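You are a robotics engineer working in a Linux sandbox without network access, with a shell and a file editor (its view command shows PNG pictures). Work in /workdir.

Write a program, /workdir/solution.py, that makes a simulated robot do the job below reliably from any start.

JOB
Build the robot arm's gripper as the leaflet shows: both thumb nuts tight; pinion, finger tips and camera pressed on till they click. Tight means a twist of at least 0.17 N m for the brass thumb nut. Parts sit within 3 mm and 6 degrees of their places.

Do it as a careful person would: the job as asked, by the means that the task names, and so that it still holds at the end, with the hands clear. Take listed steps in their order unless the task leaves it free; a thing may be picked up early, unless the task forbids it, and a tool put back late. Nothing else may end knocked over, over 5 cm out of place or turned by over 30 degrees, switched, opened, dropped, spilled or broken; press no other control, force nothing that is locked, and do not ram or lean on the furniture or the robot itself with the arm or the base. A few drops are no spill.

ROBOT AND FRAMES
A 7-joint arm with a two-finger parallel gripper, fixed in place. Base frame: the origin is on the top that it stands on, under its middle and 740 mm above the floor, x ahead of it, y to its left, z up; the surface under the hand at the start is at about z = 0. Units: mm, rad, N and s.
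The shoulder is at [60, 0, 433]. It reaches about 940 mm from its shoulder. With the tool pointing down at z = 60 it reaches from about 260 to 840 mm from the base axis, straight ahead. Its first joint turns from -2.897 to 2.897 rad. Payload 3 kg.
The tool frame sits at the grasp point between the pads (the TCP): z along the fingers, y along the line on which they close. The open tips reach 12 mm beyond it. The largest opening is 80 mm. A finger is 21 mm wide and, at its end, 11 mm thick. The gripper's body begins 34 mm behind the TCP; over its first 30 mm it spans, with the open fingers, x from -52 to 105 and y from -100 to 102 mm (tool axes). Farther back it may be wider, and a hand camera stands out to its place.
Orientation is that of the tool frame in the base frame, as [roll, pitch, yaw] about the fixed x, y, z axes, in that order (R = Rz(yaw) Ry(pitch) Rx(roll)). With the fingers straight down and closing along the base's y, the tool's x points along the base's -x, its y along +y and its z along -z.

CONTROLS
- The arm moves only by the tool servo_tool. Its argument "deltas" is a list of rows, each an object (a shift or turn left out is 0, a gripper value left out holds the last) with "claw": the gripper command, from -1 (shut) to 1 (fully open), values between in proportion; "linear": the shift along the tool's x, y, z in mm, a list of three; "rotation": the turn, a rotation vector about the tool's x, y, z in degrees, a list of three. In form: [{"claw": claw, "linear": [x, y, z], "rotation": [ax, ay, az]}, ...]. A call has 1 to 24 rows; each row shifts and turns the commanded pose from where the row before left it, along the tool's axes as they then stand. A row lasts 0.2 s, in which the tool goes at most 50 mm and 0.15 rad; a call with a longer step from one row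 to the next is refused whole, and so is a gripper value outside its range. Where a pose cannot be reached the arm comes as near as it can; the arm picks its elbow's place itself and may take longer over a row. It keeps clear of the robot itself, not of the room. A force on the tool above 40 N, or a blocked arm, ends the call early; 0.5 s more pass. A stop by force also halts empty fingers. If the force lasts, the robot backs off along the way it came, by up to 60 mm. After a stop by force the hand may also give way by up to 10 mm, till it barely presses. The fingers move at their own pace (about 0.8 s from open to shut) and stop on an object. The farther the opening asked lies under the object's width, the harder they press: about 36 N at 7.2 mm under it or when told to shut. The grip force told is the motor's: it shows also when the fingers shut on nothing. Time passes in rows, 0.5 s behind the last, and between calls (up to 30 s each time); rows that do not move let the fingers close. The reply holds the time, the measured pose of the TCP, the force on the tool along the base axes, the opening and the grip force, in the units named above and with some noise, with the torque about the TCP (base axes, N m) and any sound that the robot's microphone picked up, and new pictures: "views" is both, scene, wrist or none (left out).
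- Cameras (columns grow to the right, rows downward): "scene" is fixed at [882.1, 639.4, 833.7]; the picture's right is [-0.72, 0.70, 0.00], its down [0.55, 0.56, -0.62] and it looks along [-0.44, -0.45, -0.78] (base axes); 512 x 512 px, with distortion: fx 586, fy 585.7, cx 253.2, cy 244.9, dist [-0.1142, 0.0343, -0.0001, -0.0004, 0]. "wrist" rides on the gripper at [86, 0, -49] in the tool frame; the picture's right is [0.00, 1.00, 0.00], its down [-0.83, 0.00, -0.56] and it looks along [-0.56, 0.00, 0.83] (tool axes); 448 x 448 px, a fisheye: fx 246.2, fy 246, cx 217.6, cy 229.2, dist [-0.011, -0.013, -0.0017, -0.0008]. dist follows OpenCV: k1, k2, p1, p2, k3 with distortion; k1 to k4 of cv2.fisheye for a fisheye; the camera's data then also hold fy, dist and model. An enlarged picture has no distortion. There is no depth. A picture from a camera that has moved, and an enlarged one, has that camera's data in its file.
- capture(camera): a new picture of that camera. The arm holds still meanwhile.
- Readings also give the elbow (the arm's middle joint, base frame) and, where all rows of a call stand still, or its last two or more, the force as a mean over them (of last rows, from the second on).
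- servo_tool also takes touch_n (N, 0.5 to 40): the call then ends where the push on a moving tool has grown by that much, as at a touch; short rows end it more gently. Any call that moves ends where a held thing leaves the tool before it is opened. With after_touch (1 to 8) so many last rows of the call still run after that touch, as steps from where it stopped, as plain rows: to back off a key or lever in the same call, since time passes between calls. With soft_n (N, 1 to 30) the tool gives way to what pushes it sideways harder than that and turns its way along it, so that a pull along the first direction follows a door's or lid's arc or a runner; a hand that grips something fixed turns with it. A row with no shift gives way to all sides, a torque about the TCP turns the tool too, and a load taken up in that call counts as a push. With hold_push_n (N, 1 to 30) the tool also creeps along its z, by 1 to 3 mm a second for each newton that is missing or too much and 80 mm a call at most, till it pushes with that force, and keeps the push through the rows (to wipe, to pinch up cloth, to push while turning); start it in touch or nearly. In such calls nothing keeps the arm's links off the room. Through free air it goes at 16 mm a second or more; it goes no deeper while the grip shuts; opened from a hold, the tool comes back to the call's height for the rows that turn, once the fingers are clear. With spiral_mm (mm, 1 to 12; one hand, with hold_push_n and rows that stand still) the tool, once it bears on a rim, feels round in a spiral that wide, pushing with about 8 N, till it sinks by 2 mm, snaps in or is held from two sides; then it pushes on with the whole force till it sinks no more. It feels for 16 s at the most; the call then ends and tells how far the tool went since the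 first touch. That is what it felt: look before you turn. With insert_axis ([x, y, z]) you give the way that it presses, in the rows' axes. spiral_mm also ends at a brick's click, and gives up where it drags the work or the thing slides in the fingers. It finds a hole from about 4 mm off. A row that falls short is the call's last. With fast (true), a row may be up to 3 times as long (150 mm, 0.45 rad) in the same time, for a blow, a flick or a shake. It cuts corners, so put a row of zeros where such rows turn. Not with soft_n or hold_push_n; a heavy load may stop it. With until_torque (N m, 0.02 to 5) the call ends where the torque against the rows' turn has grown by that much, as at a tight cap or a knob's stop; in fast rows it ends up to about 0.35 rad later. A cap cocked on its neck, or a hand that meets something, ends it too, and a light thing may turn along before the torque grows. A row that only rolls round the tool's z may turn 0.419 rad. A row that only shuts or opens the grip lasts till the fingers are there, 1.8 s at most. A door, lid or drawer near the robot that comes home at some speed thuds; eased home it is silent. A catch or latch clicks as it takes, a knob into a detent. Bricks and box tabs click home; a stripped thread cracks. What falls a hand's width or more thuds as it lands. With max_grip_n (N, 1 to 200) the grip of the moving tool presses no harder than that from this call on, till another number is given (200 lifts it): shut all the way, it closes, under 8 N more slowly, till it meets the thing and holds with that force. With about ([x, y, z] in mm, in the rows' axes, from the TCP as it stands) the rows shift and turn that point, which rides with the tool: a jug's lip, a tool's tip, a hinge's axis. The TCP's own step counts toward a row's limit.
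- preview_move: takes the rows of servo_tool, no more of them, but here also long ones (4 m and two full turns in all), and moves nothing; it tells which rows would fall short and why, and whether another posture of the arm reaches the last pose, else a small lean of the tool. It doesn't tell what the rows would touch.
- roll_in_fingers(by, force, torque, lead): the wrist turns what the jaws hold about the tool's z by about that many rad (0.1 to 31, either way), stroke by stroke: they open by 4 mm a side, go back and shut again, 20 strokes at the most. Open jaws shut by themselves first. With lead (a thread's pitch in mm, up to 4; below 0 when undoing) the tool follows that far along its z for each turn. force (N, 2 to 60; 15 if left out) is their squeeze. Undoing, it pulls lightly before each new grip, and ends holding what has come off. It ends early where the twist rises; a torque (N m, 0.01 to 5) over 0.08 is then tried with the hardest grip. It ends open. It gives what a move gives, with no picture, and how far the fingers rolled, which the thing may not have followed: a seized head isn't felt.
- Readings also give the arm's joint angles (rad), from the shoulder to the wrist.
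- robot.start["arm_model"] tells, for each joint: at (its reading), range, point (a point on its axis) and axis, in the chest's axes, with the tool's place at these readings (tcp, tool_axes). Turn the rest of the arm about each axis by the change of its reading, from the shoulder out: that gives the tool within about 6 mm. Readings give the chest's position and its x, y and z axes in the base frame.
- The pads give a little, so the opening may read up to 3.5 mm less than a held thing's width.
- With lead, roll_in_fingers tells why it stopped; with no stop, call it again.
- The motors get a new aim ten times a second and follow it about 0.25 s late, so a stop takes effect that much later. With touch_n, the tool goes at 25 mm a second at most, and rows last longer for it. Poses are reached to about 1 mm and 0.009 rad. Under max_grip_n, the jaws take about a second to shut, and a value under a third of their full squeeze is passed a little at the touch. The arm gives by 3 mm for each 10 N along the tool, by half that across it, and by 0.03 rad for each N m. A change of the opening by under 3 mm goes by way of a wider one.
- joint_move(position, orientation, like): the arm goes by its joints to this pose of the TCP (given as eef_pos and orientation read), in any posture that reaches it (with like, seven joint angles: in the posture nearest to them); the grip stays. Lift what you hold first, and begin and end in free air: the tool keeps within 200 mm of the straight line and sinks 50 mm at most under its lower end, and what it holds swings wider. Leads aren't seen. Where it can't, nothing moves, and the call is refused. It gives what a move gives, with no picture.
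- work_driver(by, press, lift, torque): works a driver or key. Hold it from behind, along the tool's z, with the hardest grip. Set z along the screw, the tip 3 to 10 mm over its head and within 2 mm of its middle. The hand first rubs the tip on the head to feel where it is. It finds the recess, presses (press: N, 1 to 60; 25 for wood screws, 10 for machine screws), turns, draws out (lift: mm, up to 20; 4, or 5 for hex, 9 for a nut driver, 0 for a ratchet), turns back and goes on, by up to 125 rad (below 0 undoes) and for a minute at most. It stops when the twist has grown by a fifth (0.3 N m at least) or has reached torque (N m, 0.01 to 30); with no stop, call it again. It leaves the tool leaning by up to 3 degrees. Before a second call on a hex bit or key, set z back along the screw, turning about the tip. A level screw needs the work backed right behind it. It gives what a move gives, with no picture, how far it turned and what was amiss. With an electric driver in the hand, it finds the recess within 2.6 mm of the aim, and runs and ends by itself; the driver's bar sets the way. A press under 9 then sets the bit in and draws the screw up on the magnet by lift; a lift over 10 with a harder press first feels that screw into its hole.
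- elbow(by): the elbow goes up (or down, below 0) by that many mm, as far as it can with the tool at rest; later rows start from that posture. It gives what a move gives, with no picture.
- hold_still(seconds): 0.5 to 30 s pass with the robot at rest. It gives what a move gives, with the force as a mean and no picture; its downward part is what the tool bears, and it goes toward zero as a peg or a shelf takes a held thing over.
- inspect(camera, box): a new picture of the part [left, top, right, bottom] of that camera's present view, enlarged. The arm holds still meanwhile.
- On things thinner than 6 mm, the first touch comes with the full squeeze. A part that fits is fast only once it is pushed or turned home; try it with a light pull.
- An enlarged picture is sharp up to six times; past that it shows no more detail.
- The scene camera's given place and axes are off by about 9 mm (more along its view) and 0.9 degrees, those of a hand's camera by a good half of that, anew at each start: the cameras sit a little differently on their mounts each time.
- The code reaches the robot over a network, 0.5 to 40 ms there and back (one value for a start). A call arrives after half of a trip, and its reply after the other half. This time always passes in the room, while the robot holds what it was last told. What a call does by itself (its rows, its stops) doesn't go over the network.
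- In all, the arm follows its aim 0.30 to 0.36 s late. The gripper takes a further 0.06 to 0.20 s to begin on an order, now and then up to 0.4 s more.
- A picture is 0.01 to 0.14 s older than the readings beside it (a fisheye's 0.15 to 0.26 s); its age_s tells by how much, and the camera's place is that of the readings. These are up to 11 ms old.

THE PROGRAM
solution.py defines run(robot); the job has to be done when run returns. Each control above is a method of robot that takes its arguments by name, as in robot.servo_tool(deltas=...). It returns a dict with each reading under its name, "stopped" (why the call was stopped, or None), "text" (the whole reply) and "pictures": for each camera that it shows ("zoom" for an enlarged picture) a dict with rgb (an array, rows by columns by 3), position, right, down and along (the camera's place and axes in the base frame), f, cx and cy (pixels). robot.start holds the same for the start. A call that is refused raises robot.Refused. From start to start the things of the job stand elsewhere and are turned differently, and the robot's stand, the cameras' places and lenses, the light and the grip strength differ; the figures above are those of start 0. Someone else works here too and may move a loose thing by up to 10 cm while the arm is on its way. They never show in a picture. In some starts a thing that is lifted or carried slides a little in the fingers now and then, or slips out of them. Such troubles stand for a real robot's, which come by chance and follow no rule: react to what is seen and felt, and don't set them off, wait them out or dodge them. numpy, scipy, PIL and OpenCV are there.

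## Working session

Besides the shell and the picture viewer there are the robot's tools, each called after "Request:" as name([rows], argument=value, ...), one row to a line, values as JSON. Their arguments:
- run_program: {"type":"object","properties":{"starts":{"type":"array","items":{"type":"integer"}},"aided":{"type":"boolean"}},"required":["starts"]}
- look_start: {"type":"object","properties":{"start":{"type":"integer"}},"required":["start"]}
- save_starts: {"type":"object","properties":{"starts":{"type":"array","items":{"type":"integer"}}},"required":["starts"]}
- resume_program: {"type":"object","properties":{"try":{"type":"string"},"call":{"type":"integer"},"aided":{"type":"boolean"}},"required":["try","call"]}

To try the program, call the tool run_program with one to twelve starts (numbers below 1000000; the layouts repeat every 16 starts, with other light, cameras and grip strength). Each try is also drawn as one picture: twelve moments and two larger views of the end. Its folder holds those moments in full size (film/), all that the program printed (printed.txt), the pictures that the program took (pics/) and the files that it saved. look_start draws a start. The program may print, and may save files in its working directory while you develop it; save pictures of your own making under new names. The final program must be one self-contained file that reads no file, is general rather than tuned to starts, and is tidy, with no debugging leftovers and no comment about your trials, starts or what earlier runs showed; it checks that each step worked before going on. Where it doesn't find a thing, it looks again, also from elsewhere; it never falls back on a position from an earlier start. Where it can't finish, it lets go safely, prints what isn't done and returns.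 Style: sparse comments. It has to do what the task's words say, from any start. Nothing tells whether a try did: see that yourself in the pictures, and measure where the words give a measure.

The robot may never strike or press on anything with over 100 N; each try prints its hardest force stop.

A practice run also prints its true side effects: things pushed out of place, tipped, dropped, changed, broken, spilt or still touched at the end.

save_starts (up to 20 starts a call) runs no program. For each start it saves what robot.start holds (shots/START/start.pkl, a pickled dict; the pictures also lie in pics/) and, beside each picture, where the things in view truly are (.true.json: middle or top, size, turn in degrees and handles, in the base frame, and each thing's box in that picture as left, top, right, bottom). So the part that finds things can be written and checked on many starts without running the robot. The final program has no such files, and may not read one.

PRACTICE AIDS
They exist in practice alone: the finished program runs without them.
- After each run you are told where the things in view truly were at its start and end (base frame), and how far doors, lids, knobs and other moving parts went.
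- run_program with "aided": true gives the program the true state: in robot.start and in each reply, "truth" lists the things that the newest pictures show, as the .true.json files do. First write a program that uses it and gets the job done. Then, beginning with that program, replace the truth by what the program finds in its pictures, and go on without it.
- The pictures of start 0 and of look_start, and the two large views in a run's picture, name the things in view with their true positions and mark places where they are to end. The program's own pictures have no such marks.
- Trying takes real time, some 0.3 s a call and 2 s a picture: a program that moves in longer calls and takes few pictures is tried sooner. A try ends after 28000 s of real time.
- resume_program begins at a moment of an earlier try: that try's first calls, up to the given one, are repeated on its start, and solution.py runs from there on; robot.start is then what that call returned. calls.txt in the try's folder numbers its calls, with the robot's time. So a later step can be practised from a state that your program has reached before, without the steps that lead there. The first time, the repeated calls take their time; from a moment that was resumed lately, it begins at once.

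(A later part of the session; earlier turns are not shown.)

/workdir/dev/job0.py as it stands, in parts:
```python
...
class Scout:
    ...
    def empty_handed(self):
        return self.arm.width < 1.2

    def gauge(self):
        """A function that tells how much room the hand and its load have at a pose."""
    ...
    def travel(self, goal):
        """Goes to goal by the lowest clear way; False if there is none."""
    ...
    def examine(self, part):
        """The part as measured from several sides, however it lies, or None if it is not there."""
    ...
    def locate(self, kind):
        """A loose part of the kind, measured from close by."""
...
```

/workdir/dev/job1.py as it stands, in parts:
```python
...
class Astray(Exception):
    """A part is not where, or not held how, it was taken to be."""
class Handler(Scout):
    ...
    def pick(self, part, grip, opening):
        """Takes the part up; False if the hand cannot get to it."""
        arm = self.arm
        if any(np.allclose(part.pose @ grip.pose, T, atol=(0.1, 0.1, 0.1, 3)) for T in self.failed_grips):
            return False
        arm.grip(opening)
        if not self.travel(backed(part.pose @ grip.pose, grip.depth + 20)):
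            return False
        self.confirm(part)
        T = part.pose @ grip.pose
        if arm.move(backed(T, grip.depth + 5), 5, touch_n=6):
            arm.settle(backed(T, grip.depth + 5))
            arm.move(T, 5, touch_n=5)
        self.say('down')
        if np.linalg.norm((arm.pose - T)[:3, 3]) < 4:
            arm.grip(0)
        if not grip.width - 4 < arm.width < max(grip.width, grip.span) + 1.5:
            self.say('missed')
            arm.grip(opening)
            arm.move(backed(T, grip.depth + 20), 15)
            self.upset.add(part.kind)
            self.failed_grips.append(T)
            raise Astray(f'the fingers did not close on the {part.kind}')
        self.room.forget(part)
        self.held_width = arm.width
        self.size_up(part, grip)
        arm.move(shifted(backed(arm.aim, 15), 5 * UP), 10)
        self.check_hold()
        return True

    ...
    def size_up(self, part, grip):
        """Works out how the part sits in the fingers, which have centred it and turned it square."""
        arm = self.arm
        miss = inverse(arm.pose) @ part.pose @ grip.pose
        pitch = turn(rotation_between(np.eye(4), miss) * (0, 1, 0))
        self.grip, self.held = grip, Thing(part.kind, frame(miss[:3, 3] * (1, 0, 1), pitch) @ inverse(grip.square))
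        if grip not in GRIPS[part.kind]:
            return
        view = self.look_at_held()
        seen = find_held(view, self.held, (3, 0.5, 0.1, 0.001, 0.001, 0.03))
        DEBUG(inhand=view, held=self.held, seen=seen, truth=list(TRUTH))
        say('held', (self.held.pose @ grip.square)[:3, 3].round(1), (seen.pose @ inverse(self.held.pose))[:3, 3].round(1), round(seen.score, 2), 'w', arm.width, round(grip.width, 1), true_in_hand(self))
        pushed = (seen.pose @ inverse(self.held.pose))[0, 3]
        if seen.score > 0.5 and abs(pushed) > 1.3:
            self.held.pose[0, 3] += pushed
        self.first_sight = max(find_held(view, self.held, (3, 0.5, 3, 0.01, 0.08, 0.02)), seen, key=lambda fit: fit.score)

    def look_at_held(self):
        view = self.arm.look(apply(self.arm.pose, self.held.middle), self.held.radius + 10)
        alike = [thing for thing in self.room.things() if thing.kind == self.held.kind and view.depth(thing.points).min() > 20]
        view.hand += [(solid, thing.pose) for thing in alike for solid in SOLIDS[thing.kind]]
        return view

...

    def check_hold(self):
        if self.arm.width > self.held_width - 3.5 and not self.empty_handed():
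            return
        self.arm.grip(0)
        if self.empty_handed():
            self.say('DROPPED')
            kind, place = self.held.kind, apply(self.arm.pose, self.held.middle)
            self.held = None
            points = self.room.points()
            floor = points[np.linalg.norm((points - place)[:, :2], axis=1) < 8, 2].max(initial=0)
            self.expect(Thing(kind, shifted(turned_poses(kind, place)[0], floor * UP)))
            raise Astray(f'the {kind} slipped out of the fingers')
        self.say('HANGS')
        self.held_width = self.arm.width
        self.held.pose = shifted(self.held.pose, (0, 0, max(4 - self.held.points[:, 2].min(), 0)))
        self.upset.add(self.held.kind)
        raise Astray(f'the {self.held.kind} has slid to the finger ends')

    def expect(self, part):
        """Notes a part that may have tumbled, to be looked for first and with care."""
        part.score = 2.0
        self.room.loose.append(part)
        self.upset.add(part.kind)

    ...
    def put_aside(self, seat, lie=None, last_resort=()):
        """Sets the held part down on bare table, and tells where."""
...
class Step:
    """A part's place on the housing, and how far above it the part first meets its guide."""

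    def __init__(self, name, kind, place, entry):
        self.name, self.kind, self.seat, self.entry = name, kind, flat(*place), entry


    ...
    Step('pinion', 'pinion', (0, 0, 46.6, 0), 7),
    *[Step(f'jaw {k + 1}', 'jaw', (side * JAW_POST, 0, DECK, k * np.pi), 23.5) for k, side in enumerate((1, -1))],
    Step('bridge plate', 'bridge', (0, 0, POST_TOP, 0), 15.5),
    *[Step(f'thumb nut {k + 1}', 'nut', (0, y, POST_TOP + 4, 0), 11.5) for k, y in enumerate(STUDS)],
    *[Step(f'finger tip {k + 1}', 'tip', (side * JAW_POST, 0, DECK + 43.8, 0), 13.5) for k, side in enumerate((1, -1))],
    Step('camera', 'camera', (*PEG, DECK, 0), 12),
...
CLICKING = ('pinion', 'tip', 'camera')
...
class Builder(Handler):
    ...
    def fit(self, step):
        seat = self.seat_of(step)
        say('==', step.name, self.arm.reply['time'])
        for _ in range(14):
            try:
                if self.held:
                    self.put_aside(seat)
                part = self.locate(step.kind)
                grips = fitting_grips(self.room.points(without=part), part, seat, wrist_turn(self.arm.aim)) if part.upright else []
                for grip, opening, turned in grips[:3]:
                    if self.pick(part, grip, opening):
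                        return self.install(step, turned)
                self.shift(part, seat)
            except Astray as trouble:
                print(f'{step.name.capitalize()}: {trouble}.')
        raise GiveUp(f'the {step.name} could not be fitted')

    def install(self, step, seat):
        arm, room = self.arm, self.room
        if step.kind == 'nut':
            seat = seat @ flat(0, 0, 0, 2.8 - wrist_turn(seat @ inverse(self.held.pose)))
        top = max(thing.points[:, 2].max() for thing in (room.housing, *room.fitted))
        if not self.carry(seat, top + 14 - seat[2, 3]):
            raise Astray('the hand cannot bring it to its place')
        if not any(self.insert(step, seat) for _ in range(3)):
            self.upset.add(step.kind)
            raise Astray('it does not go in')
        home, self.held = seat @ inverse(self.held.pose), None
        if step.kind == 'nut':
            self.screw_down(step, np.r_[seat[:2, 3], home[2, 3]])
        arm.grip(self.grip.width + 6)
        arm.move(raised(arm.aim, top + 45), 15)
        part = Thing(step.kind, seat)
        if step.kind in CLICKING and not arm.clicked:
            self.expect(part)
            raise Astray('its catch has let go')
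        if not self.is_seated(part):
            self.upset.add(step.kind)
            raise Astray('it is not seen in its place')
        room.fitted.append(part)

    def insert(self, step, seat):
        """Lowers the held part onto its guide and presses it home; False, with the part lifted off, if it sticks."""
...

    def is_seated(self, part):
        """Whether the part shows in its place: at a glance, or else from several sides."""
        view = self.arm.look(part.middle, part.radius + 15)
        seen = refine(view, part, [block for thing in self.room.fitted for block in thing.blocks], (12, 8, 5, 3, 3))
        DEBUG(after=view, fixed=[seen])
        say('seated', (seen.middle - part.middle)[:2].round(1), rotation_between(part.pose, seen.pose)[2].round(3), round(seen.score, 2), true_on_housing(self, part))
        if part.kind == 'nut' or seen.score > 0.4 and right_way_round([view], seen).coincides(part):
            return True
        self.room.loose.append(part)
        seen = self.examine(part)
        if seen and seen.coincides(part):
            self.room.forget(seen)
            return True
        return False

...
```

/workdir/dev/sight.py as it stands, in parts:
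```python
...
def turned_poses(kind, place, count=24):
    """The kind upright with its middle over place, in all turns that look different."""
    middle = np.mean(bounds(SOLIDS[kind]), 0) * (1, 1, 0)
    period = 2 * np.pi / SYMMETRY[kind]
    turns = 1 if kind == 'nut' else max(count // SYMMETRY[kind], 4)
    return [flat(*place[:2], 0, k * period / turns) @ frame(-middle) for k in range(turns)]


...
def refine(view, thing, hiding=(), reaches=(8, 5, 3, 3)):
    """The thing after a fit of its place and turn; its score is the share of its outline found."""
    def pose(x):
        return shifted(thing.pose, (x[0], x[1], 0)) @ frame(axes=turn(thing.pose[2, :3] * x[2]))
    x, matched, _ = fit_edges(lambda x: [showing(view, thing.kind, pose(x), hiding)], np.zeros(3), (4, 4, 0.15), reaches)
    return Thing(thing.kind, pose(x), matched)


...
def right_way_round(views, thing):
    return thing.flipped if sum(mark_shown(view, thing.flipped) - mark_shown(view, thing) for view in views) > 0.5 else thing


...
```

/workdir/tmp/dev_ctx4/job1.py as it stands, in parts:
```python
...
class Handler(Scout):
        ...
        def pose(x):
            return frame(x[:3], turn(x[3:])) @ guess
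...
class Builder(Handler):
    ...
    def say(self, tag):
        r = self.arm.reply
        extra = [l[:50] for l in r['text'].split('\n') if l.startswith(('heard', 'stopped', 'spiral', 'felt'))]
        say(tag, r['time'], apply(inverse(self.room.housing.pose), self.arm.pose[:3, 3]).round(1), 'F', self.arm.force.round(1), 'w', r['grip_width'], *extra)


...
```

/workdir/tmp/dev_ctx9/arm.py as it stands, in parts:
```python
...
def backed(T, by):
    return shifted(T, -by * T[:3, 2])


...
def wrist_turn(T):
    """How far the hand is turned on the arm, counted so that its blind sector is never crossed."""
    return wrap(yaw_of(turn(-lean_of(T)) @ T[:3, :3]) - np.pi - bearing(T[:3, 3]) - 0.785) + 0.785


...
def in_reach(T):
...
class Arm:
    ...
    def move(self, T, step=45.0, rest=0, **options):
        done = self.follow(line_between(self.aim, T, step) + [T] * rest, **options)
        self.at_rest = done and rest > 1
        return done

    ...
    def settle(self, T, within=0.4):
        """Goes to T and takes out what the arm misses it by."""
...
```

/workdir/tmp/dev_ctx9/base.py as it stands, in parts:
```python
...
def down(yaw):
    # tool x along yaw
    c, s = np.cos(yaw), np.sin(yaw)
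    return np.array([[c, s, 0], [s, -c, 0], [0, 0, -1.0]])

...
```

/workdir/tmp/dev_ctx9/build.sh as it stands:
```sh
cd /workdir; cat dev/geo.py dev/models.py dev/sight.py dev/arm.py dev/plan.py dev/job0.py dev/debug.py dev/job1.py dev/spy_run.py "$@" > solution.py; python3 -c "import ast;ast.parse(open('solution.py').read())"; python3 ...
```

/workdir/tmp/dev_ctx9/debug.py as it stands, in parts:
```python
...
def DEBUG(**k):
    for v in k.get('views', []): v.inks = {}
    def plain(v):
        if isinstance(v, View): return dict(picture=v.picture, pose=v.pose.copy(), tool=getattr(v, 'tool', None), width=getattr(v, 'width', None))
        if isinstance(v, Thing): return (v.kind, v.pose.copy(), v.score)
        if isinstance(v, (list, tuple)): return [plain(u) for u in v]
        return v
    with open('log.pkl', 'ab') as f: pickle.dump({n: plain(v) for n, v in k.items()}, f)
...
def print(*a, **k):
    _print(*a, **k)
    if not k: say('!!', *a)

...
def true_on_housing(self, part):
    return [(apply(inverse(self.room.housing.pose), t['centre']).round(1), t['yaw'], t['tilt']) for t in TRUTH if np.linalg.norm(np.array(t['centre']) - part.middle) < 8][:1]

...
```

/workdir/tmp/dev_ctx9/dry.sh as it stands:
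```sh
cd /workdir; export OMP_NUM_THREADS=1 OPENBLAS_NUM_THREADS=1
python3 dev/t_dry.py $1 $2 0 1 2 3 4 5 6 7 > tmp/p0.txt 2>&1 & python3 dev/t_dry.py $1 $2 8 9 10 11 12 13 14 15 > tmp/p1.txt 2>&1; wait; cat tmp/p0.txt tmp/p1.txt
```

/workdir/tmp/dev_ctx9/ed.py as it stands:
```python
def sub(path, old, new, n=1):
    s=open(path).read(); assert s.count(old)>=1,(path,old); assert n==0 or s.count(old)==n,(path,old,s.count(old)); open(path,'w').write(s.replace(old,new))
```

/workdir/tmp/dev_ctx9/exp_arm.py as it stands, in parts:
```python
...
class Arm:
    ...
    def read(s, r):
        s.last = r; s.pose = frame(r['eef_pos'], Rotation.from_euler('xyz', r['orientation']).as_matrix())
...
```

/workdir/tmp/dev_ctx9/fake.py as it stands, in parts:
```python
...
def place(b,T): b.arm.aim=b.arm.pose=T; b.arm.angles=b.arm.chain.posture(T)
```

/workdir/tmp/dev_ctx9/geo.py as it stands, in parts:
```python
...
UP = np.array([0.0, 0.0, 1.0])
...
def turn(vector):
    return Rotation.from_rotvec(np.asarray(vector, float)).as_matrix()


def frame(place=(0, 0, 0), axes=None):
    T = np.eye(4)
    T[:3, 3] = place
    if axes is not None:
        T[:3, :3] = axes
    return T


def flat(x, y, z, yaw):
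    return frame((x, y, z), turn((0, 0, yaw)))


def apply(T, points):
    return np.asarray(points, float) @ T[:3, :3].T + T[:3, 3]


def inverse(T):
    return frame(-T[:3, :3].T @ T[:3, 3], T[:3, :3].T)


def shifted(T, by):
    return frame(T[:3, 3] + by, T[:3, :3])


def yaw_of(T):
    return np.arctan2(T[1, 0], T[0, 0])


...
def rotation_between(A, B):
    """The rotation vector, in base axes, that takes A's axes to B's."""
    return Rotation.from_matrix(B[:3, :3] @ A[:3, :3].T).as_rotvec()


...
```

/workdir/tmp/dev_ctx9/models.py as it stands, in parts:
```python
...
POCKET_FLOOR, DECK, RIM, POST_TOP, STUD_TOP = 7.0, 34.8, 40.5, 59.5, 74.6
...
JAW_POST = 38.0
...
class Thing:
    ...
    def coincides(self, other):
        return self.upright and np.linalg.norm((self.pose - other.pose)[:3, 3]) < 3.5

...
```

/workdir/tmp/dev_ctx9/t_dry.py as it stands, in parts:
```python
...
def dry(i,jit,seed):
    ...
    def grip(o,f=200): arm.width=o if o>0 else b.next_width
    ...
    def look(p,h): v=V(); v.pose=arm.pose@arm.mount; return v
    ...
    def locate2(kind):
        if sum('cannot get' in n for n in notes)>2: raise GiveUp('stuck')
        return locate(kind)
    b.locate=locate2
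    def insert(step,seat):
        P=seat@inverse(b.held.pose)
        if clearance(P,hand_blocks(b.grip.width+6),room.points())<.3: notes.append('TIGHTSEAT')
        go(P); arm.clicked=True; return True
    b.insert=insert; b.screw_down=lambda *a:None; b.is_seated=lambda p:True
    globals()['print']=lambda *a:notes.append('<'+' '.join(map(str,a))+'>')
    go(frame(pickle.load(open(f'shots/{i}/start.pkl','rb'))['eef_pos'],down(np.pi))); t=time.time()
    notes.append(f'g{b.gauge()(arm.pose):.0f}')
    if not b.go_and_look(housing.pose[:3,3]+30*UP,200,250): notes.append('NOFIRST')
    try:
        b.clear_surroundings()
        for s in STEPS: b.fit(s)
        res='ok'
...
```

```bash
cd /workdir; python3 - <<'E'
import sys; sys.path.insert(0,'dev')
from ed import sub
s=open('dev/job1.py').read()
a=s.index('    def check_hold(self):'); b=s.index('    def expect(self, part):')
s=s[:a]+'''    def check_hold(self):
        """Notes where the part has fallen, or that it now hangs by a thinner end."""
        arm, kind = self.arm, self.held.kind
        if arm.width > self.held_width - 3.5 and not self.empty_handed():
            return
        arm.grip(0)
        if self.empty_handed():
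            self.say('DROPPED')
            place, self.held = apply(arm.pose, self.held.middle), None
            points = self.room.points()
            floor = points[np.linalg.norm((points - place)[:, :2], axis=1) < 8, 2].max(initial=0)
            self.expect(Thing(kind, shifted(turned_poses(kind, place)[0], floor * UP)))
            raise Astray(f'the {kind} slipped out of the fingers')
        self.say('HANGS')
        self.held.pose = shifted(self.held.pose, (0, 0, max(4 - self.held.points[:, 2].min(), 0)))
        self.held_width, self.first_sight = arm.width, None
        self.upset.add(kind)

'''+s[b:]
open('dev/job1.py','w').write(s)
sub('dev/job1.py','''        self.held_width = arm.width
        self.size_up''','''        self.held_width = min(arm.width, grip.width)
        self.size_up''')
sub('dev/job1.py','''        view = self.look_at_held()
        slide, matched = find_slide''','''        if not self.first_sight:
            return False
        view = self.look_at_held()
        slide, matched = find_slide''')
sub('dev/job1.py','''    """A part's place on the housing, and how far above it the part first meets its guide."""

    def __init__(self, name, kind, place, entry):
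        self.name, self.kind, self.seat, self.entry = name, kind, flat(*place), entry
''','''    """A part's place on the housing, how far above it the part meets its guide, and the side of the jaw that guides it."""

    def __init__(self, name, kind, place, entry, jaw=0):
        self.name, self.kind, self.seat, self.entry, self.jaw = name, kind, flat(*place), entry, jaw
''')
sub('dev/job1.py','''    *[Step(f'jaw {k + 1}', 'jaw', (side * JAW_POST, 0, DECK, k * np.pi), 23.5) for k, side in enumerate((1, -1))],
''','''    Step('jaw 1', 'jaw', (JAW_POST, 0, DECK, 0), 23.5),
    Step('jaw 2', 'jaw', (-JAW_POST, 0, DECK, np.pi), 23.5, 1),
''')
sub('dev/job1.py','''DECK + 43.8, 0), 13.5) for k''','''DECK + 43.8, 0), 13.5, side) for k''')
sub('dev/job1.py','''        for _ in range(14):
            try:
                if self.held:
                    self.put_aside(seat)
                part = self.locate(step.kind)
''','''        troubled = False
        for _ in range(14):
            try:
                if self.held:
                    self.put_aside(seat)
                part = self.locate(step.kind)
                if troubled and step.jaw:
                    troubled = not self.centre_jaw(step.jaw)
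''')
sub('dev/job1.py','''                print(f'{step.name.capitalize()}: {trouble}.')
''','''                print(f'{step.name.capitalize()}: {trouble}.')
                troubled = True
''')
sub('dev/job1.py','''        part = Thing(step.kind, seat)
        if step.kind in CLICKING and not arm.clicked:
            self.expect(part)
            raise Astray('its catch has let go')
        if not self.is_seated(part):
''','''        part = Thing(step.kind, seat)
        seen = self.glance(part)
        if step.kind in ('jaw', 'tip') and abs(apply(inverse(seat), seen.pose[:3, 3])[0]) > 2:
            self.centre_jaw(np.sign(step.seat[0, 3]))
            seen = self.glance(part)
        if step.kind in CLICKING and not arm.clicked:
            self.expect(part)
            raise Astray('its catch has let go')
        if not self.is_seated(part, seen):
''')
s=open('dev/job1.py').read()
a=s.index('    def is_seated(self, part):'); b=s.index('        self.room.loose.append(part)\n        seen = self.examine(part)')
s=s[:a]+'''    def centre_jaw(self, side):
        """Slides a jaw along its track to its place, by shutting the fingers lightly on its post; False if there is no room."""
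        arm = self.arm
        poses = [self.room.housing.pose @ frame((side * JAW_POST, 0, POST_TOP + 20), down(yaw)) for yaw in (np.pi / 2, -np.pi / 2)]
        arm.grip(30)
        for T in sorted(poses, key=lambda T: abs(wrist_turn(T) - wrist_turn(arm.aim))):
            if in_reach(T) and self.gauge()(T) > 1 and self.travel(backed(T, 50)):
                arm.settle(backed(T, 38))
                reached = arm.move(T, 5, touch_n=5)
                if reached:
                    arm.settle(T)
                    arm.grip(0, 15)
                    self.say('CENTRED')
                    arm.grip(30)
                arm.move(backed(T, 55), 15)
                return reached
        return False

    def glance(self, part):
        """The part as one picture shows it near its place."""
        view = self.arm.look(part.middle, part.radius + 15)
        seen = refine(view, part, [block for thing in self.room.fitted for block in thing.blocks], (12, 8, 5, 3, 3))
        DEBUG(after=view, fixed=[seen])
        say('seated', (seen.middle - part.middle)[:2].round(1), rotation_between(part.pose, seen.pose)[2].round(3), round(seen.score, 2), true_on_housing(self, part))
        return right_way_round([view], seen)

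    def is_seated(self, part, seen):
        """Whether the part shows in its place: at a glance, or else from several sides."""
        if part.kind == 'nut' or seen.score > 0.4 and seen.coincides(part):
            return True
'''+s[b:]
open('dev/job1.py','w').write(s)
sub('dev/t_dry.py','b.is_seated=lambda p:True','b.is_seated=lambda p,s:True; b.glance=lambda p:p')
E
cat dev/rep.py; cat > dev/exp_faults.py <<'E'


# fault injection: jaw put in 3 mm off, jaws pushed off before a tip, parts let fall beside the housing
_install, _fit, _carry = Builder.install, Builder.fit, Builder.carry
DONE = set()
def install(self, step, seat):
    rng = np.random.default_rng(int(abs(self.arm.force[0]) * 1000 + self.arm.reply['time'] * 10))
    if step.name in ('pinion', 'thumb nut 2', 'finger tip 2', 'camera') and step.name not in DONE:
        DONE.add(step.name)
        for _ in range(30):
            a = rng.uniform(0, 6.28)
            xy = np.array([np.cos(a), np.sin(a)]); xy = xy / np.abs(xy / (84, 58)).max() * 1.0 + xy * rng.uniform(25, 50)
            yaw = yaw_of(self.arm.pose)
            T = frame(apply(self.room.housing.pose, (*xy, 95)), down(yaw) @ turn((0, 0.75, 0)))
            if in_reach(T) and self.travel(T):
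                break
        self.arm.grip(60); self.arm.grip(0)
        say('INJECT drop', xy.round())
        self.check_hold()
    return _install(self, step, seat)
Builder.install = install
_insert = Builder.insert
def insert(self, step, seat):
    if step.name == 'jaw 1' and 'j' not in DONE:
        DONE.add('j'); seat = seat @ flat(-2.9, 0, 0, 0); say('INJECT jaw off')
    return _insert(self, step, seat)
Builder.insert = insert
def fit(self, step):
    global JAW_POST
    if step.name == 'finger tip 1':
        JAW_POST += 5.5; say('INJECT push', self.centre_jaw(1)); JAW_POST -= 5.5
    return _fit(self, step)
Builder.fit = fit
E
sh dev/build.sh dev/exp_faults.py; timeout 500 sh dev/dry.sh 0.3 5 2>&1 | cut -c1-150
```

```text
import sys,glob,re
for d in sorted(glob.glob(f'runs/{sys.argv[1]}_*')):
    L=open(d+'/say.txt').read().split('\n')
    ev=[]
    for l in L:
        if l.startswith('tight'): ev.append('T'+l.split()[1])
        elif l.startswith('DROPPED'): ev.append('DROP')
        elif l.startswith('missed'): ev.append('MISS')
        elif l.startswith('SPIRAL'): ev.append('sp')
        elif l.startswith('brisk'): ev.append('b')
        elif l.endswith('SLID'): ev.append('slid')
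        elif l.startswith('examined'):
            m=re.search(r'up \[(.*?)\]',l); ev.append('ex:'+l.split()[1][:3]+(f'({float(m[1].split()[2]):.1f})' if m else '-'))
        elif l.startswith('!!') and 'slipped' not in l and 'is built' not in l: ev.append('<'+l[3:60]+'>')
        elif l.startswith('FINAL'):
            v=re.findall(r'(\w+) ([\d.]+)/(\d+)/(\d+)',l); w=max(v,key=lambda x:float(x[1])); ev.append(f'| n{len(v)} worst {w[0]} {w[1]}mm yaw{max(int(x[2]) for x in v)} tilt{max(int(x[3]) for x in v)}')
    print(d.split('start')[1],*ev)
0 5 ok 12 g15 ser pin jaw jaw* jaw bri* bri nut* nut nut tip* tip tip cam
1 5 ok 11 g15 ser pin jaw jaw bri nut* nut* nut nut tip tip* tip cam
2 5 ok 7 g15 ser* ser pin jaw jaw bri nut nut tip tip cam
3 5 ok 9 g15 ser* ser pin jaw jaw* jaw bri* bri nut nut tip tip* tip cam
4 5 ok 12 g15 tip* ser pin jaw jaw* jaw bri nut nut tip tip cam
5 5 ok 15 g15 tip* ser pin jaw jaw bri* bri nut nut tip tip cam* cam
6 5 ok 7 g15 ser* ser pin jaw jaw bri* bri nut nut tip tip cam
7 5 ok 9 g15 ser pin jaw jaw* jaw bri* bri nut nut tip* tip tip cam
8 5 ok 9 g15 ser* ser pin jaw jaw* jaw bri* bri nut nut tip tip cam* cam
9 5 ok 6 g15 ser pin jaw jaw* jaw bri nut nut tip tip cam
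10 5 ok 9 g15 ser pin jaw jaw bri* bri nut nut tip* tip tip* tip cam* cam
11 5 ok 9 g15 ser pin jaw jaw* jaw bri* bri nut nut tip tip cam
12 5 ok 9 g15 ser pin jaw jaw bri* bri nut nut tip* tip tip cam
13 5 ok 11 g15 ser pin* pin jaw* jaw jaw* jaw bri nut nut* nut tip* tip tip cam
14 5 ok 8 g15 ser pin jaw* jaw jaw bri* bri nut nut tip tip cam
15 5 ok 11 g15 ser pin jaw* jaw jaw* jaw bri nut* nut nut* nut tip* tip tip* tip cam* cam
```

```bash
cd /workdir; sed -i "s/        elif l.startswith('missed')/        elif l.startswith(('CENTRED','HANGS')): ev.append(l.split()[0])\n        elif l.startswith('INJECT'): ev.append('#'+l.split()[1])\n        elif l.startswith('missed')/" dev/rep.py
```

```text
(no output)
```

Request:
run_program(starts=[132,133,134,135,136,141,143,130], aided=true)

```text
start 132: the program ran to its end; ended at 1304 s after 771 calls; force stops 0; side effects: none; picture: runs/053_start132/film.png
truly, at the start (base frame, mm): black gripper servo middle [561.0, 79.0, 23.0], turned 151.0 degrees; blue toothed jaw middle [683.0, 189.0, 29.0], turned -125.0 degrees; blue toothed jaw middle [818.0, 237.0, 29.0], turned 128.0 degrees; grey bridge plate middle [374.0, 180.0, 8.0], turned -155.0 degrees; orange pinion middle [651.0, 279.0, 6.0], turned 168.0 degrees; red finger tip middle [535.0, 258.0, 12.0], turned -105.0 degrees; red finger tip middle [382.0, 54.0, 12.0], turned 173.0 degrees; brass thumb nut middle [450.0, 330.0, 7.0], turned 128.0 degrees; brass thumb nut middle [217.0, 261.0, 7.0], turned -107.0 degrees; green camera middle [342.0, 287.0, 14.0], turned 76.0 degrees
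truly, at the end (base frame, mm): black gripper servo middle [491.0, 190.0, 30.0], turned -180.0 degrees; blue toothed jaw middle [504.0, 201.0, 63.0], turned 0.0 degrees; blue toothed jaw middle [498.0, 178.0, 63.0], turned -180.0 degrees; grey bridge plate middle [500.0, 191.0, 67.0], turned -180.0 degrees; orange pinion middle [501.0, 190.0, 52.0], turned -26.0 degrees; red finger tip middle [462.0, 190.0, 90.0], turned -180.0 degrees; red finger tip middle [539.0, 190.0, 90.0], turned 0.0 degrees; brass thumb nut middle [500.0, 236.0, 71.0], turned -28.0 degrees; brass thumb nut middle [500.0, 144.0, 71.0], turned 50.0 degrees; green camera middle [550.0, 238.0, 48.0], turned 90.0 degrees; leaflet middle [585.0, -87.0, 133.0], turned -178.0 degrees
Pinion: the pinion slipped out of the fingers.
Thumb nut 2: the nut slipped out of the fingers.
Finger tip 2: the tip slipped out of the fingers.
Camera: the camera slipped out of the fingers.
Camera: the camera slipped out of the fingers.
The gripper is built.

start 133: the program ran to its end; ended at 936 s after 594 calls; force stops 0; side effects: none; picture: runs/053_start133/film.png
truly, at the start (base frame, mm): black gripper servo middle [480.0, 297.0, 23.0], turned -89.0 degrees; blue toothed jaw middle [381.0, 258.0, 29.0], turned 139.0 degrees; blue toothed jaw middle [564.0, 278.0, 29.0], turned 14.0 degrees; grey bridge plate middle [144.0, 135.0, 8.0], turned -63.0 degrees; orange pinion middle [628.0, 133.0, 6.0], turned 75.0 degrees; red finger tip middle [237.0, 263.0, 12.0], turned 5.0 degrees; red finger tip middle [454.0, 212.0, 12.0], turned -34.0 degrees; brass thumb nut middle [329.0, 181.0, 7.0], turned 13.0 degrees; brass thumb nut middle [283.0, 241.0, 7.0], turned 122.0 degrees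; green camera middle [288.0, -53.0, 14.0], turned 113.0 degrees
truly, at the end (base frame, mm): black gripper servo middle [440.0, 140.0, 30.0], turned -180.0 degrees; blue toothed jaw middle [449.0, 152.0, 63.0], turned 0.0 degrees; blue toothed jaw middle [447.0, 128.0, 63.0], turned 180.0 degrees; grey bridge plate middle [450.0, 140.0, 67.0], turned 0.0 degrees; red finger tip middle [237.0, 263.0, 12.0], turned 5.0 degrees; red finger tip middle [575.0, 225.0, 12.0], turned 86.0 degrees; brass thumb nut middle [450.0, 186.0, 71.0], turned -178.0 degrees; brass thumb nut middle [335.0, -72.0, 13.0], turned 99.0 degrees; green camera middle [288.0, -53.0, 14.0], turned 113.0 degrees; leaflet middle [543.0, -161.0, 133.0], turned -173.0 degrees
Pinion: the pinion slipped out of the fingers.
Pinion: the pinion slipped out of the fingers.
Jaw 1: the jaw is not where it was seen.
Thumb nut 2: the nut slipped out of the fingers.
Stopped: no loose nut was found.
Not fitted: thumb nut 2, finger tip 1, finger tip 2, camera.

start 134: the program ran to its end; ended at 387 s after 263 calls; force stops 0; side effects: none; picture: runs/053_start134/film.png
truly, at the start (base frame, mm): black gripper servo middle [253.0, -129.0, 23.0], turned -5.0 degrees; blue toothed jaw middle [442.0, -215.0, 29.0], turned 173.0 degrees; blue toothed jaw middle [548.0, -218.0, 29.0], turned 0.0 degrees; grey bridge plate middle [618.0, -75.0, 8.0], turned 34.0 degrees; orange pinion middle [312.0, -194.0, 6.0], turned -170.0 degrees; red finger tip middle [599.0, -165.0, 12.0], turned 135.0 degrees; red finger tip middle [811.0, -152.0, 12.0], turned -55.0 degrees; brass thumb nut middle [682.0, -184.0, 7.0], turned -40.0 degrees; brass thumb nut middle [495.0, -271.0,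 7.0], turned -92.0 degrees; green camera middle [648.0, -277.0, 14.0], turned -105.0 degrees
truly, at the end (base frame, mm): black gripper servo middle [511.0, -140.0, 30.0], turned 0.0 degrees; blue toothed jaw middle [442.0, -215.0, 29.0], turned 173.0 degrees; blue toothed jaw middle [548.0, -217.0, 29.0], turned 0.0 degrees; grey bridge plate middle [618.0, -75.0, 8.0], turned 34.0 degrees; orange pinion middle [493.0, -213.0, 16.0], turned 120.0 degrees; red finger tip middle [599.0, -165.0, 12.0], turned 135.0 degrees; red finger tip middle [811.0, -152.0, 12.0], turned -55.0 degrees; brass thumb nut middle [682.0, -184.0, 7.0], turned -40.0 degrees; brass thumb nut middle [495.0, -271.0, 7.0], turned -92.0 degrees; green camera middle [648.0, -277.0, 14.0], turned -105.0 degrees; leaflet middle [476.0, 129.0, 133.0], turned -1.0 degrees
Pinion: the pinion slipped out of the fingers.
Pinion: the hand cannot get at the pinion.
Pinion: the hand cannot get at the pinion.
Pinion: the hand cannot get at the pinion.
Pinion: the hand cannot get at the pinion.
Pinion: the hand cannot get at the pinion.
Stopped: no loose pinion was found.
Not fitted: pinion, jaw 1, jaw 2, bridge plate, thumb nut 1, thumb nut 2, finger tip 1, finger tip 2, camera.

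start 135: the program ran to its end; ended at 1429 s after 858 calls; force stops 0; side effects: gr nut1 on the floor; picture: runs/053_start135/film.png
truly, at the start (base frame, mm): black gripper servo middle [422.0, 164.0, 23.0], turned 65.0 degrees; blue toothed jaw middle [470.0, 246.0, 29.0], turned -49.0 degrees; blue toothed jaw middle [658.0, 449.0, 29.0], turned 25.0 degrees; grey bridge plate middle [108.0, 169.0, 8.0], turned -6.0 degrees; orange pinion middle [505.0, 504.0, 6.0], turned 14.0 degrees; red finger tip middle [225.0, 111.0, 12.0], turned -78.0 degrees; red finger tip middle [343.0, 32.0, 12.0], turned -142.0 degrees; brass thumb nut middle [227.0, 270.0, 7.0], turned -46.0 degrees; brass thumb nut middle [310.0, 397.0, 7.0], turned -27.0 degrees; green camera middle [240.0, 223.0, 14.0], turned 87.0 degrees; leaflet middle [594.0, 69.0, 133.0], turned -135.0 degrees
truly, at the end (base frame, mm): blue toothed jaw middle [386.0, 318.0, 63.0], turned 45.0 degrees; blue toothed jaw middle [405.0, 303.0, 63.0], turned -135.0 degrees; grey bridge plate middle [396.0, 311.0, 67.0], turned 45.0 degrees; orange pinion middle [395.0, 311.0, 52.0], turned 14.0 degrees; red finger tip middle [343.0, 32.0, 12.0], turned -142.0 degrees; brass thumb nut middle [363.0, 344.0, 71.0], turned -16.0 degrees; brass thumb nut middle [-267.0, 959.0, -733.0], turned 116.0 degrees; green camera middle [240.0, 223.0, 14.0], turned 87.0 degrees; leaflet middle [594.0, 69.0, 133.0], turned -135.0 degrees
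Pinion: the pinion slipped out of the fingers.
Jaw 2: the jaw slipped out of the fingers.
Jaw 2: the jaw slipped out of the fingers.
Jaw 2: it does not sit right in the fingers.
Jaw 2: the jaw slipped out of the fingers.
Jaw 2: the jaw slipped out of the fingers.
Bridge plate: the fingers did not close on the bridge.
Thumb nut 1: the nut slipped out of the fingers.
Thumb nut 1: the nut slipped out of the fingers.
Thumb nut 2: the nut slipped out of the fingers.
Stopped: no loose nut was found.
Not fitted: thumb nut 2, finger tip 1, finger tip 2, camera.

start 136: the program ran to its end; ended at 310 s after 213 calls; force stops 0; side effects: none; picture: runs/053_start136/film.png
truly, at the start (base frame, mm): black gripper servo middle [553.0, 80.0, 23.0], turned -129.0 degrees; blue toothed jaw middle [339.0, 249.0, 29.0], turned 72.0 degrees; blue toothed jaw middle [860.0, 235.0, 29.0], turned 104.0 degrees; grey bridge plate middle [275.0, 79.0, 8.0], turned 118.0 degrees; orange pinion middle [700.0, 240.0, 6.0], turned -180.0 degrees; red finger tip middle [375.0, 159.0, 12.0], turned 48.0 degrees; red finger tip middle [243.0, 324.0, 12.0], turned 162.0 degrees; brass thumb nut middle [465.0, 313.0, 7.0], turned 29.0 degrees; brass thumb nut middle [401.0, 216.0, 7.0], turned 6.0 degrees; green camera middle [455.0, 79.0, 14.0], turned -21.0 degrees; leaflet middle [542.0, -124.0, 133.0], turned -171.0 degrees
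truly, at the end (base frame, mm): 
Pinion: the pinion slipped out of the fingers.
Pinion: the fingers did not close on the pinion.
Pinion: the hand cannot get at the pinion.
Pinion: the hand cannot get at the pinion.
Pinion: the hand cannot get at the pinion.
Stopped: no loose pinion was found.
Not fitted: pinion, jaw 1, jaw 2, bridge plate, thumb nut 1, thumb nut 2, finger tip 1, finger tip 2, camera.

start 141: the program ran to its end; ended at 1254 s after 752 calls; force stops 0; side effects: none; picture: runs/053_start141/film.png
truly, at the start (base frame, mm): black gripper servo middle [477.0, -414.0, 23.0], turned 38.0 degrees; blue toothed jaw middle [220.0, -247.0, 29.0], turned -174.0 degrees; blue toothed jaw middle [252.0, -40.0, 29.0], turned 70.0 degrees; grey bridge plate middle [668.0, -409.0, 8.0], turned 19.0 degrees; orange pinion middle [286.0, -112.0, 6.0], turned -63.0 degrees; red finger tip middle [352.0, -377.0, 12.0], turned -16.0 degrees; red finger tip middle [477.0, -485.0, 12.0], turned -82.0 degrees; brass thumb nut middle [416.0, -161.0, 7.0], turned 143.0 degrees; brass thumb nut middle [666.0, -516.0, 7.0], turned 144.0 degrees; green camera middle [530.0, -281.0, 14.0], turned -156.0 degrees; leaflet middle [557.0, -65.0, 133.0], turned -50.0 degrees
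truly, at the end (base frame, mm): black gripper servo middle [403.0, -318.0, 30.0], turned -45.0 degrees; blue toothed jaw middle [385.0, -316.0, 63.0], turned 135.0 degrees; blue toothed jaw middle [406.0, -305.0, 63.0], turned -45.0 degrees; grey bridge plate middle [395.0, -311.0, 67.0], turned -45.0 degrees; red finger tip middle [368.0, -283.0, 90.0], turned -45.0 degrees; red finger tip middle [423.0, -338.0, 90.0], turned -45.0 degrees; brass thumb nut middle [363.0, -344.0, 71.0], turned -15.0 degrees; brass thumb nut middle [428.0, -279.0, 71.0], turned -168.0 degrees; green camera middle [327.0, -310.0, 48.0], turned 135.0 degrees; leaflet middle [558.0, -65.0, 133.0], turned -50.0 degrees
Pinion: the pinion slipped out of the fingers.
Pinion: the pinion is not where it was seen.
Thumb nut 2: the nut slipped out of the fingers.
Finger tip 2: the tip slipped out of the fingers.
Camera: the camera slipped out of the fingers.
The gripper is built.

start 143: the program ran to its end; ended at 1876 s after 1078 calls; force stops 0; side effects: none; picture: runs/053_start143/film.png
truly, at the start (base frame, mm): black gripper servo middle [100.0, 371.0, 23.0], turned 63.0 degrees; blue toothed jaw middle [402.0, 749.0, 29.0], turned 179.0 degrees; blue toothed jaw middle [536.0, 661.0, 29.0], turned -165.0 degrees; grey bridge plate middle [221.0, 303.0, 8.0], turned -83.0 degrees; orange pinion middle [307.0, 581.0, 6.0], turned 71.0 degrees; red finger tip middle [337.0, 399.0, 12.0], turned 131.0 degrees; red finger tip middle [261.0, 131.0, 12.0], turned -31.0 degrees; brass thumb nut middle [-48.0, 295.0, 7.0], turned 63.0 degrees; brass thumb nut middle [29.0, 337.0, 7.0], turned -124.0 degrees; green camera middle [123.0, 267.0, 14.0], turned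 -8.0 degrees
truly, at the end (base frame, mm): black gripper servo middle [247.0, 446.0, 30.0], turned -134.0 degrees; blue toothed jaw middle [261.0, 442.0, 63.0], turned -135.0 degrees; blue toothed jaw middle [249.0, 463.0, 63.0], turned 46.0 degrees; grey bridge plate middle [254.0, 453.0, 67.0], turned -135.0 degrees; red finger tip middle [282.0, 481.0, 90.0], turned -135.0 degrees; red finger tip middle [228.0, 425.0, 90.0], turned 45.0 degrees; brass thumb nut middle [287.0, 420.0, 71.0], turned 8.0 degrees; brass thumb nut middle [222.0, 485.0, 71.0], turned 35.0 degrees; green camera middle [256.0, 522.0, 48.0], turned -45.0 degrees; leaflet middle [529.0, 298.0, 133.0], turned -144.0 degrees
Pinion: the pinion slipped out of the fingers.
Pinion: the fingers did not close on the pinion.
Thumb nut 2: the nut slipped out of the fingers.
Finger tip 2: the tip slipped out of the fingers.
Camera: the camera is not where it was seen.
Camera: the camera slipped out of the fingers.
The gripper is built.

start 130: the program ran to its end; ended at 777 s after 396 calls; force stops 0; side effects: none; picture: runs/053_start130/film.png
truly, at the start (base frame, mm): black gripper servo middle [275.0, 6.0, 23.0], turned -16.0 degrees; blue toothed jaw middle [424.0, 48.0, 29.0], turned -73.0 degrees; blue toothed jaw middle [501.0, 116.0, 29.0], turned -42.0 degrees; grey bridge plate middle [548.0, 506.0, 8.0], turned 74.0 degrees; orange pinion middle [561.0, 226.0, 6.0], turned 172.0 degrees; red finger tip middle [552.0, 155.0, 12.0], turned 26.0 degrees; red finger tip middle [649.0, 411.0, 12.0], turned 97.0 degrees; brass thumb nut middle [625.0, 272.0, 7.0], turned -178.0 degrees; brass thumb nut middle [310.0, 318.0, 7.0], turned -21.0 degrees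; green camera middle [581.0, 291.0, 14.0], turned -131.0 degrees
truly, at the end (base frame, mm): black gripper servo middle [550.0, 401.0, 10.0], turned -36.0 degrees; blue toothed jaw middle [424.0, 48.0, 29.0], turned -73.0 degrees; blue toothed jaw middle [501.0, 116.0, 29.0], turned -42.0 degrees; grey bridge plate middle [548.0, 506.0, 8.0], turned 74.0 degrees; orange pinion middle [561.0, 226.0, 6.0], turned 172.0 degrees; red finger tip middle [552.0, 155.0, 12.0], turned 26.0 degrees; red finger tip middle [649.0, 411.0, 12.0], turned 96.0 degrees; brass thumb nut middle [625.0, 272.0, 7.0], turned -178.0 degrees; brass thumb nut middle [310.0, 318.0, 7.0], turned -21.0 degrees; green camera middle [581.0, 291.0, 14.0], turned -131.0 degrees; leaflet middle [223.0, 470.0, 133.0], turned 41.0 degrees
Servo: the servo slipped out of the fingers.
Servo: the servo lies the other way round.
Servo: the servo slipped out of the fingers.
Stopped: the servo could not be fitted.
Not fitted: servo, pinion, jaw 1, jaw 2, bridge plate, thumb nut 1, thumb nut 2, finger tip 1, finger tip 2, camera.
```

```bash
cd /workdir; python3 dev/rep.py 053; for s in 130; do echo "--- $s"; awk '/== servo/{p=1} p' runs/053_start$s/say.txt | sed 's/np.float64//g' | cut -c1-150 | head -90; done
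```

```text
130 DROP ex:ser(0.0) <Servo: the servo lies the other way round.> ex:ser(-0.0) ex:ser(-0.0) ex:ser(-0.0) ex:ser(-0.0) ex:ser(0.0) ex:ser(0.0) ex:ser(-0.0) DROP ex:ser(-0.0) ex:ser(0.0) ex:ser(0.0) ex:ser(0.0) ex:ser(0.0) <Stopped: the servo could not be fitted.> <Not fitted: servo, pinion, jaw 1, jaw 2, bridge plate, th>
132 #drop DROP ex:pin(1.0) #jaw slid T0.247 #drop DROP ex:nut(1.0) T0.253 CENTRED #push sp #drop DROP ex:tip(0.0) CENTRED ex:tip(1.0) #drop DROP ex:cam(-0.0) ex:cam(-0.0) DROP ex:cam(0.0) ex:cam(1.0) sp | n10 worst jaw 1.6mm yaw0 tilt0
133 #drop DROP ex:pin(-1.0) ex:pin(-1.0) ex:pin(0.0) DROP ex:pin(-0.0) ex:pin(1.0) <Jaw 1: the jaw is not where it was seen.> ex:jaw- #jaw slid CENTRED slid T0.267 #drop DROP ex:nut- ex:nut- ex:nut- ex:nut- <Stopped: no loose nut was found.> <Not fitted: thumb nut 2, finger tip 1, finger tip 2, came>
134 #drop DROP ex:pin(-0.6) <Pinion: the hand cannot get at the pinion.> ex:pin(-0.6) <Pinion: the hand cannot get at the pinion.> ex:pin(-0.6) <Pinion: the hand cannot get at the pinion.> ex:pin(-0.6) <Pinion: the hand cannot get at the pinion.> ex:pin(-0.6) <Pinion: the hand cannot get at the pinion.> ex:pin- <Stopped: no loose pinion was found.> <Not fitted: pinion, jaw 1, jaw 2, bridge plate, thumb nut>
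135 #drop DROP ex:pin(1.0) slid #jaw CENTRED DROP ex:jaw(0.0) CENTRED ex:jaw(-0.0) DROP ex:jaw(0.0) CENTRED ex:jaw(1.0) slid <Jaw 2: it does not sit right in the fingers.> ex:jaw(0.9) CENTRED DROP ex:jaw(0.9) CENTRED ex:jaw(1.0) DROP ex:jaw(1.0) CENTRED sp CENTRED MISS <Bridge plate: the fingers did not close on the bridge.> ex:bri- ex:bri(1.0) DROP ex:nut(-1.0) ex:nut(-1.0) ex:nut(-0.0) ex:nut(1.0) DROP ex:nut(1.0) T0.263 ex:nut(1.0) #drop DROP ex:nut- ex:nut- <Stopped: no loose nut was found.> <Not fitted: thumb nut 2, finger tip 1, finger tip 2, came>
136 #drop DROP ex:pin- ex:pin(-1.0) MISS <Pinion: the fingers did not close on the pinion.> ex:pin(-1.0) <Pinion: the hand cannot get at the pinion.> ex:pin(-1.0) <Pinion: the hand cannot get at the pinion.> ex:pin(-1.0) <Pinion: the hand cannot get at the pinion.> ex:pin- <Stopped: no loose pinion was found.> <Not fitted: pinion, jaw 1, jaw 2, bridge plate, thumb nut>
141 #drop DROP ex:pin(1.0) <Pinion: the pinion is not where it was seen.> ex:pin(1.0) #jaw sp slid T0.243 #drop DROP ex:nut- ex:nut(1.0) T0.247 CENTRED #push sp #drop DROP ex:tip(1.0) CENTRED #drop DROP ex:cam(1.0) b | n10 worst jaw 1.9mm yaw0 tilt0
143 #drop DROP ex:pin(-1.0) ex:pin(-1.0) MISS <Pinion: the fingers did not close on the pinion.> ex:pin(-1.0) ex:pin(-1.0) ex:pin(-1.0) ex:pin(-1.0) ex:pin(-1.0) ex:pin(-1.0) ex:pin(-1.0) ex:pin(0.0) ex:pin(1.0) #jaw T0.253 #drop DROP ex:nut(1.0) sp T0.243 CENTRED #push ex:tip(-0.0) ex:tip(-0.0) ex:tip(1.0) sp ex:tip- ex:tip(1.0) #drop DROP ex:tip(0.0) CENTRED ex:tip(1.0) b <Camera: the camera is not where it was seen.> #drop DROP ex:cam(1.0) | n10 worst tip 1.5mm yaw1 tilt0
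--- 130
== servo 40.7
located servo [275.2   5.3] 165 0.65 0.91
shift servo ((-10, 0, 22), -0.35, 0, 0)
close [-0.7  0.5] -0.011 0.96
down 57.5 [300.3  50.8  36.9] F [0.  0.8 0. ] w 34.4
DROPPED 63.0 [296.1  59.6 115.7] F [ 0.  -0.3 -0.1] w 0.0
!! Servo: the servo slipped out of the fingers.
examined servo [380.8  14.5  10. ] up [ 0.84 -0.54  0.  ] low 0.0 0.61 2 [('servo', [381.0, 14.0, 10.0], -123.0, 90)]
shift servo ((0.77), 'lean', (0.0), 'left', (1.57))
close [-0.3 -0. ] -0.001 0.66
!! Servo: the servo lies the other way round.
examined servo [380.7  14.2  10. ] up [ 0.84 -0.54 -0.  ] low 0.0 0.78 3 [('servo', [381.0, 14.0, 10.0], -123.0, 90)]
shift servo ((0.77), 'lean', (0.0), 'left', (1.57))
close [-0.1  0.4] -0.001 0.88
down 138.7 [221.9 109.4  13.2] F [ 0.9 -0.1 -0.9] w 47.8
set down 149.8 [ 148.1 -113.5   13.2] F [ 0.4  0.3 -0.9] w 39.2 stopped in row 13: the force on the tool changed b
examined servo [275.4 224.9  10. ] up [ 0.85 -0.53 -0.  ] low 0.0 0.75 3 [('servo', [275.0, 225.0, 10.0], -123.0, 90)]
shift servo ((0.47), 'lean', (0.5), 'left', (0.22))
close [-0.6  0.2] 0.0 0.8
down 201.2 [ 148.  -114.2   21. ] F [ 1.1 -0.5  0.5] w 54.2
set down 216.6 [-174.1  -56.8   20.4] F [ 0.2  0.  -0.9] w 39.0 stopped in row 12: the force on the tool changed b
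examined servo [511.  435.2  10. ] up [-0.8  0.6 -0. ] low 0.0 0.68 3 [('servo', [511.0, 435.0, 10.0], 53.0, 90)]
shift servo ((0.5), 'lean', (0.4), 'left', (0.27))
shift servo ((0.76), 'lean', (0.0), 'left', (1.57))
close [0.2 0.1] -0.001 0.7
down 261.9 [-170.6  -77.8   14.4] F [ 0.   0.3 -0.1] w 54.2
set down 272.3 [-169.4  -25.5   14.1] F [ 0.  -0.7  0.9] w 39.1 stopped in row 13: the force on the tool changed b
examined servo [549.7 400.   10. ] up [-0.42  0.91 -0.  ] low 0.0 0.75 3 [('servo', [549.0, 400.0, 10.0], 25.0, 90)]
shift servo ((0.47), 'lean', (0.5), 'left', (0.22))
shift servo ((0.76), 'lean', (0.0), 'left', (1.57))
close [-0.5  0.2] -0.001 0.7
down 325.1 [-168.6  -27.1   13.6] F [-0.1 -0.4  0.3] w 48.4
set down 332.7 [-168.7  -26.6   13.6] F [ 0.  -0.2  0.5] w 38.9 stopped in row 13: the force on the tool changed b
examined servo [550.  399.5  10. ] up [-0.42  0.91  0.  ] low 0.0 0.74 3 [('servo', [550.0, 400.0, 10.0], 25.0, 90)]
shift servo ((0.47), 'lean', (0.5), 'left', (0.22))
shift servo ((0.76), 'lean', (0.0), 'left', (1.57))
close [-0.2  0.5] -0.002 0.74
down 382.1 [-168.9  -26.2   14.4] F [-0.6  0.4  0.2] w 48.1
set down 389.6 [-168.4  -26.    14.4] F [-0.2  0.8  0. ] w 39.2 stopped in row 13: the force on the tool changed b
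examined servo [551.  399.3  10. ] up [-0.42  0.91  0.  ] low 0.0 0.76 3 [('servo', [551.0, 399.0, 10.0], 25.0, 90)]
shift servo ((0.47), 'lean', (0.5), 'left', (0.22))
shift servo ((0.76), 'lean', (0.0), 'left', (1.57))
close [-0.2  0.2] -0.001 0.73
down 438.7 [-169.6  -25.1   13.9] F [0.2 0.6 1.1] w 48.3
set down 445.7 [-169.7  -26.4   13.6] F [0.4 0.5 1.1] w 39.3 stopped in row 13: the force on the tool changed b
examined servo [550.5 400.5  10. ] up [-0.42  0.91 -0.  ] low 0.0 0.73 3 [('servo', [550.0, 400.0, 10.0], 25.0, 90)]
shift servo ((0.47), 'lean', (0.5), 'left', (0.22))
shift servo ((0.76), 'lean', (0.0), 'left', (1.57))
close [-0.5  0.2] 0.001 0.73
down 496.0 [-169.8  -25.8   15.1] F [ 0.  -0.1  0.1] w 48.0
DROPPED 501.0 [-169.   -25.1   40.1] F [ 0.  -0.3 -0.4] w 0.0 stopped in row 1: the held thing left the tool; th
!! Servo: the servo slipped out of the fingers.
examined servo [549.2 393.8  10. ] up [-0.37  0.93 -0.  ] low 0.0 0.79 3 [('servo', [549.0, 394.0, 10.0], 21.0, 90)]
shift servo ((0.47), 'lean', (0.5), 'left', (0.22))
shift servo ((0.76), 'lean', (0.0), 'left', (1.57))
close [-0.2  0.5] -0.001 0.9
down 544.3 [-163.4  -22.7   14.1] F [-0.3 -0.2  0.3] w 48.3
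set down 551.9 [-163.3  -32.3   13.8] F [0.2 0.9 1.2] w 39.2 stopped in row 13: the force on the tool changed b
examined servo [549.8 399.3  10. ] up [0.59 0.81 0.  ] low 0.0 0.67 3 [('servo', [550.0, 400.0, 10.0], -36.0, 90)]
shift servo ((0.47), 'lean', (0.5), 'left', (0.22))
shift servo ((0.76), 'lean', (0.0), 'left', (1.57))
close [-0.   0.4] -0.001 0.68
down 600.1 [-163.3  -32.3   14.7] F [0.  0.2 0.2] w 54.1
set down 607.2 [-164.   -32.2   14.5] F [-0.2  0.6  0.2] w 39.3 stopped in row 12: the force on the tool changed b
examined servo [550.1 399.6  10. ] up [0.59 0.81 0.  ] low 0.0 0.66 3 [('servo', [550.0, 400.0, 10.0], -36.0, 90)]
shift servo ((0.47), 'lean', (0.5), 'left', (0.22))
shift servo ((0.76), 'lean', (0.0), 'left', (1.57))
close [0.2 0.2] -0.002 0.79
down 655.8 [-164.4  -32.2   14.6] F [ 0.4 -0.3  0.2] w 53.9
set down 662.4 [-165.1  -32.4   14.8] F [0.7 0.5 0.2] w 39.1 stopped in row 13: the force on the tool changed b
examined servo [550.4 400.2  10. ] up [0.58 0.81 0.  ] low 0.0 0.65 3 [('servo', [550.0, 400.0, 10.0], -36.0, 90)]
shift servo ((0.47), 'lean', (0.5), 'left', (0.22))
shift servo ((0.76), 'lean', (0.0), 'left', (1.57))
close [0.1 0.3] -0.002 0.7
down 708.0 [-165.2  -33.2   14.4] F [ 0.3 -0.2  0.5] w 53.8
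set down 714.5 [-164.8  -32.2   14.4] F [ 0.1 -0.6 -0.1] w 39.2 stopped in row 13: the force on the tool changed b
examined servo [549.6 400.   10. ] up [0.58 0.81 0.  ] low 0.0 0.67 3 [('servo', [550.0, 400.0, 10.0], -36.0, 90)]
shift servo ((0.47), 'lean', (0.5), 'left', (0.22))
shift servo ((0.76), 'lean', (0.0), 'left', (1.57))
close [0.1 0.4] -0.004 0.67
down 763.3 [-164.6  -33.4   14.3] F [0.2 0.1 0. ] w 54.2
set down 770.5 [-164.6  -32.6   14. ] F [-0.5 -0.3 -0.4] w 39.0 stopped in row 13: the force on the tool changed b
!! Stopped: the servo could not be fitted.
!! Not fitted: servo, pinion, jaw 1, jaw 2, bridge plate, thumb nut 1, thumb nut 2, finger tip 1, finger tip 2, camera.
```

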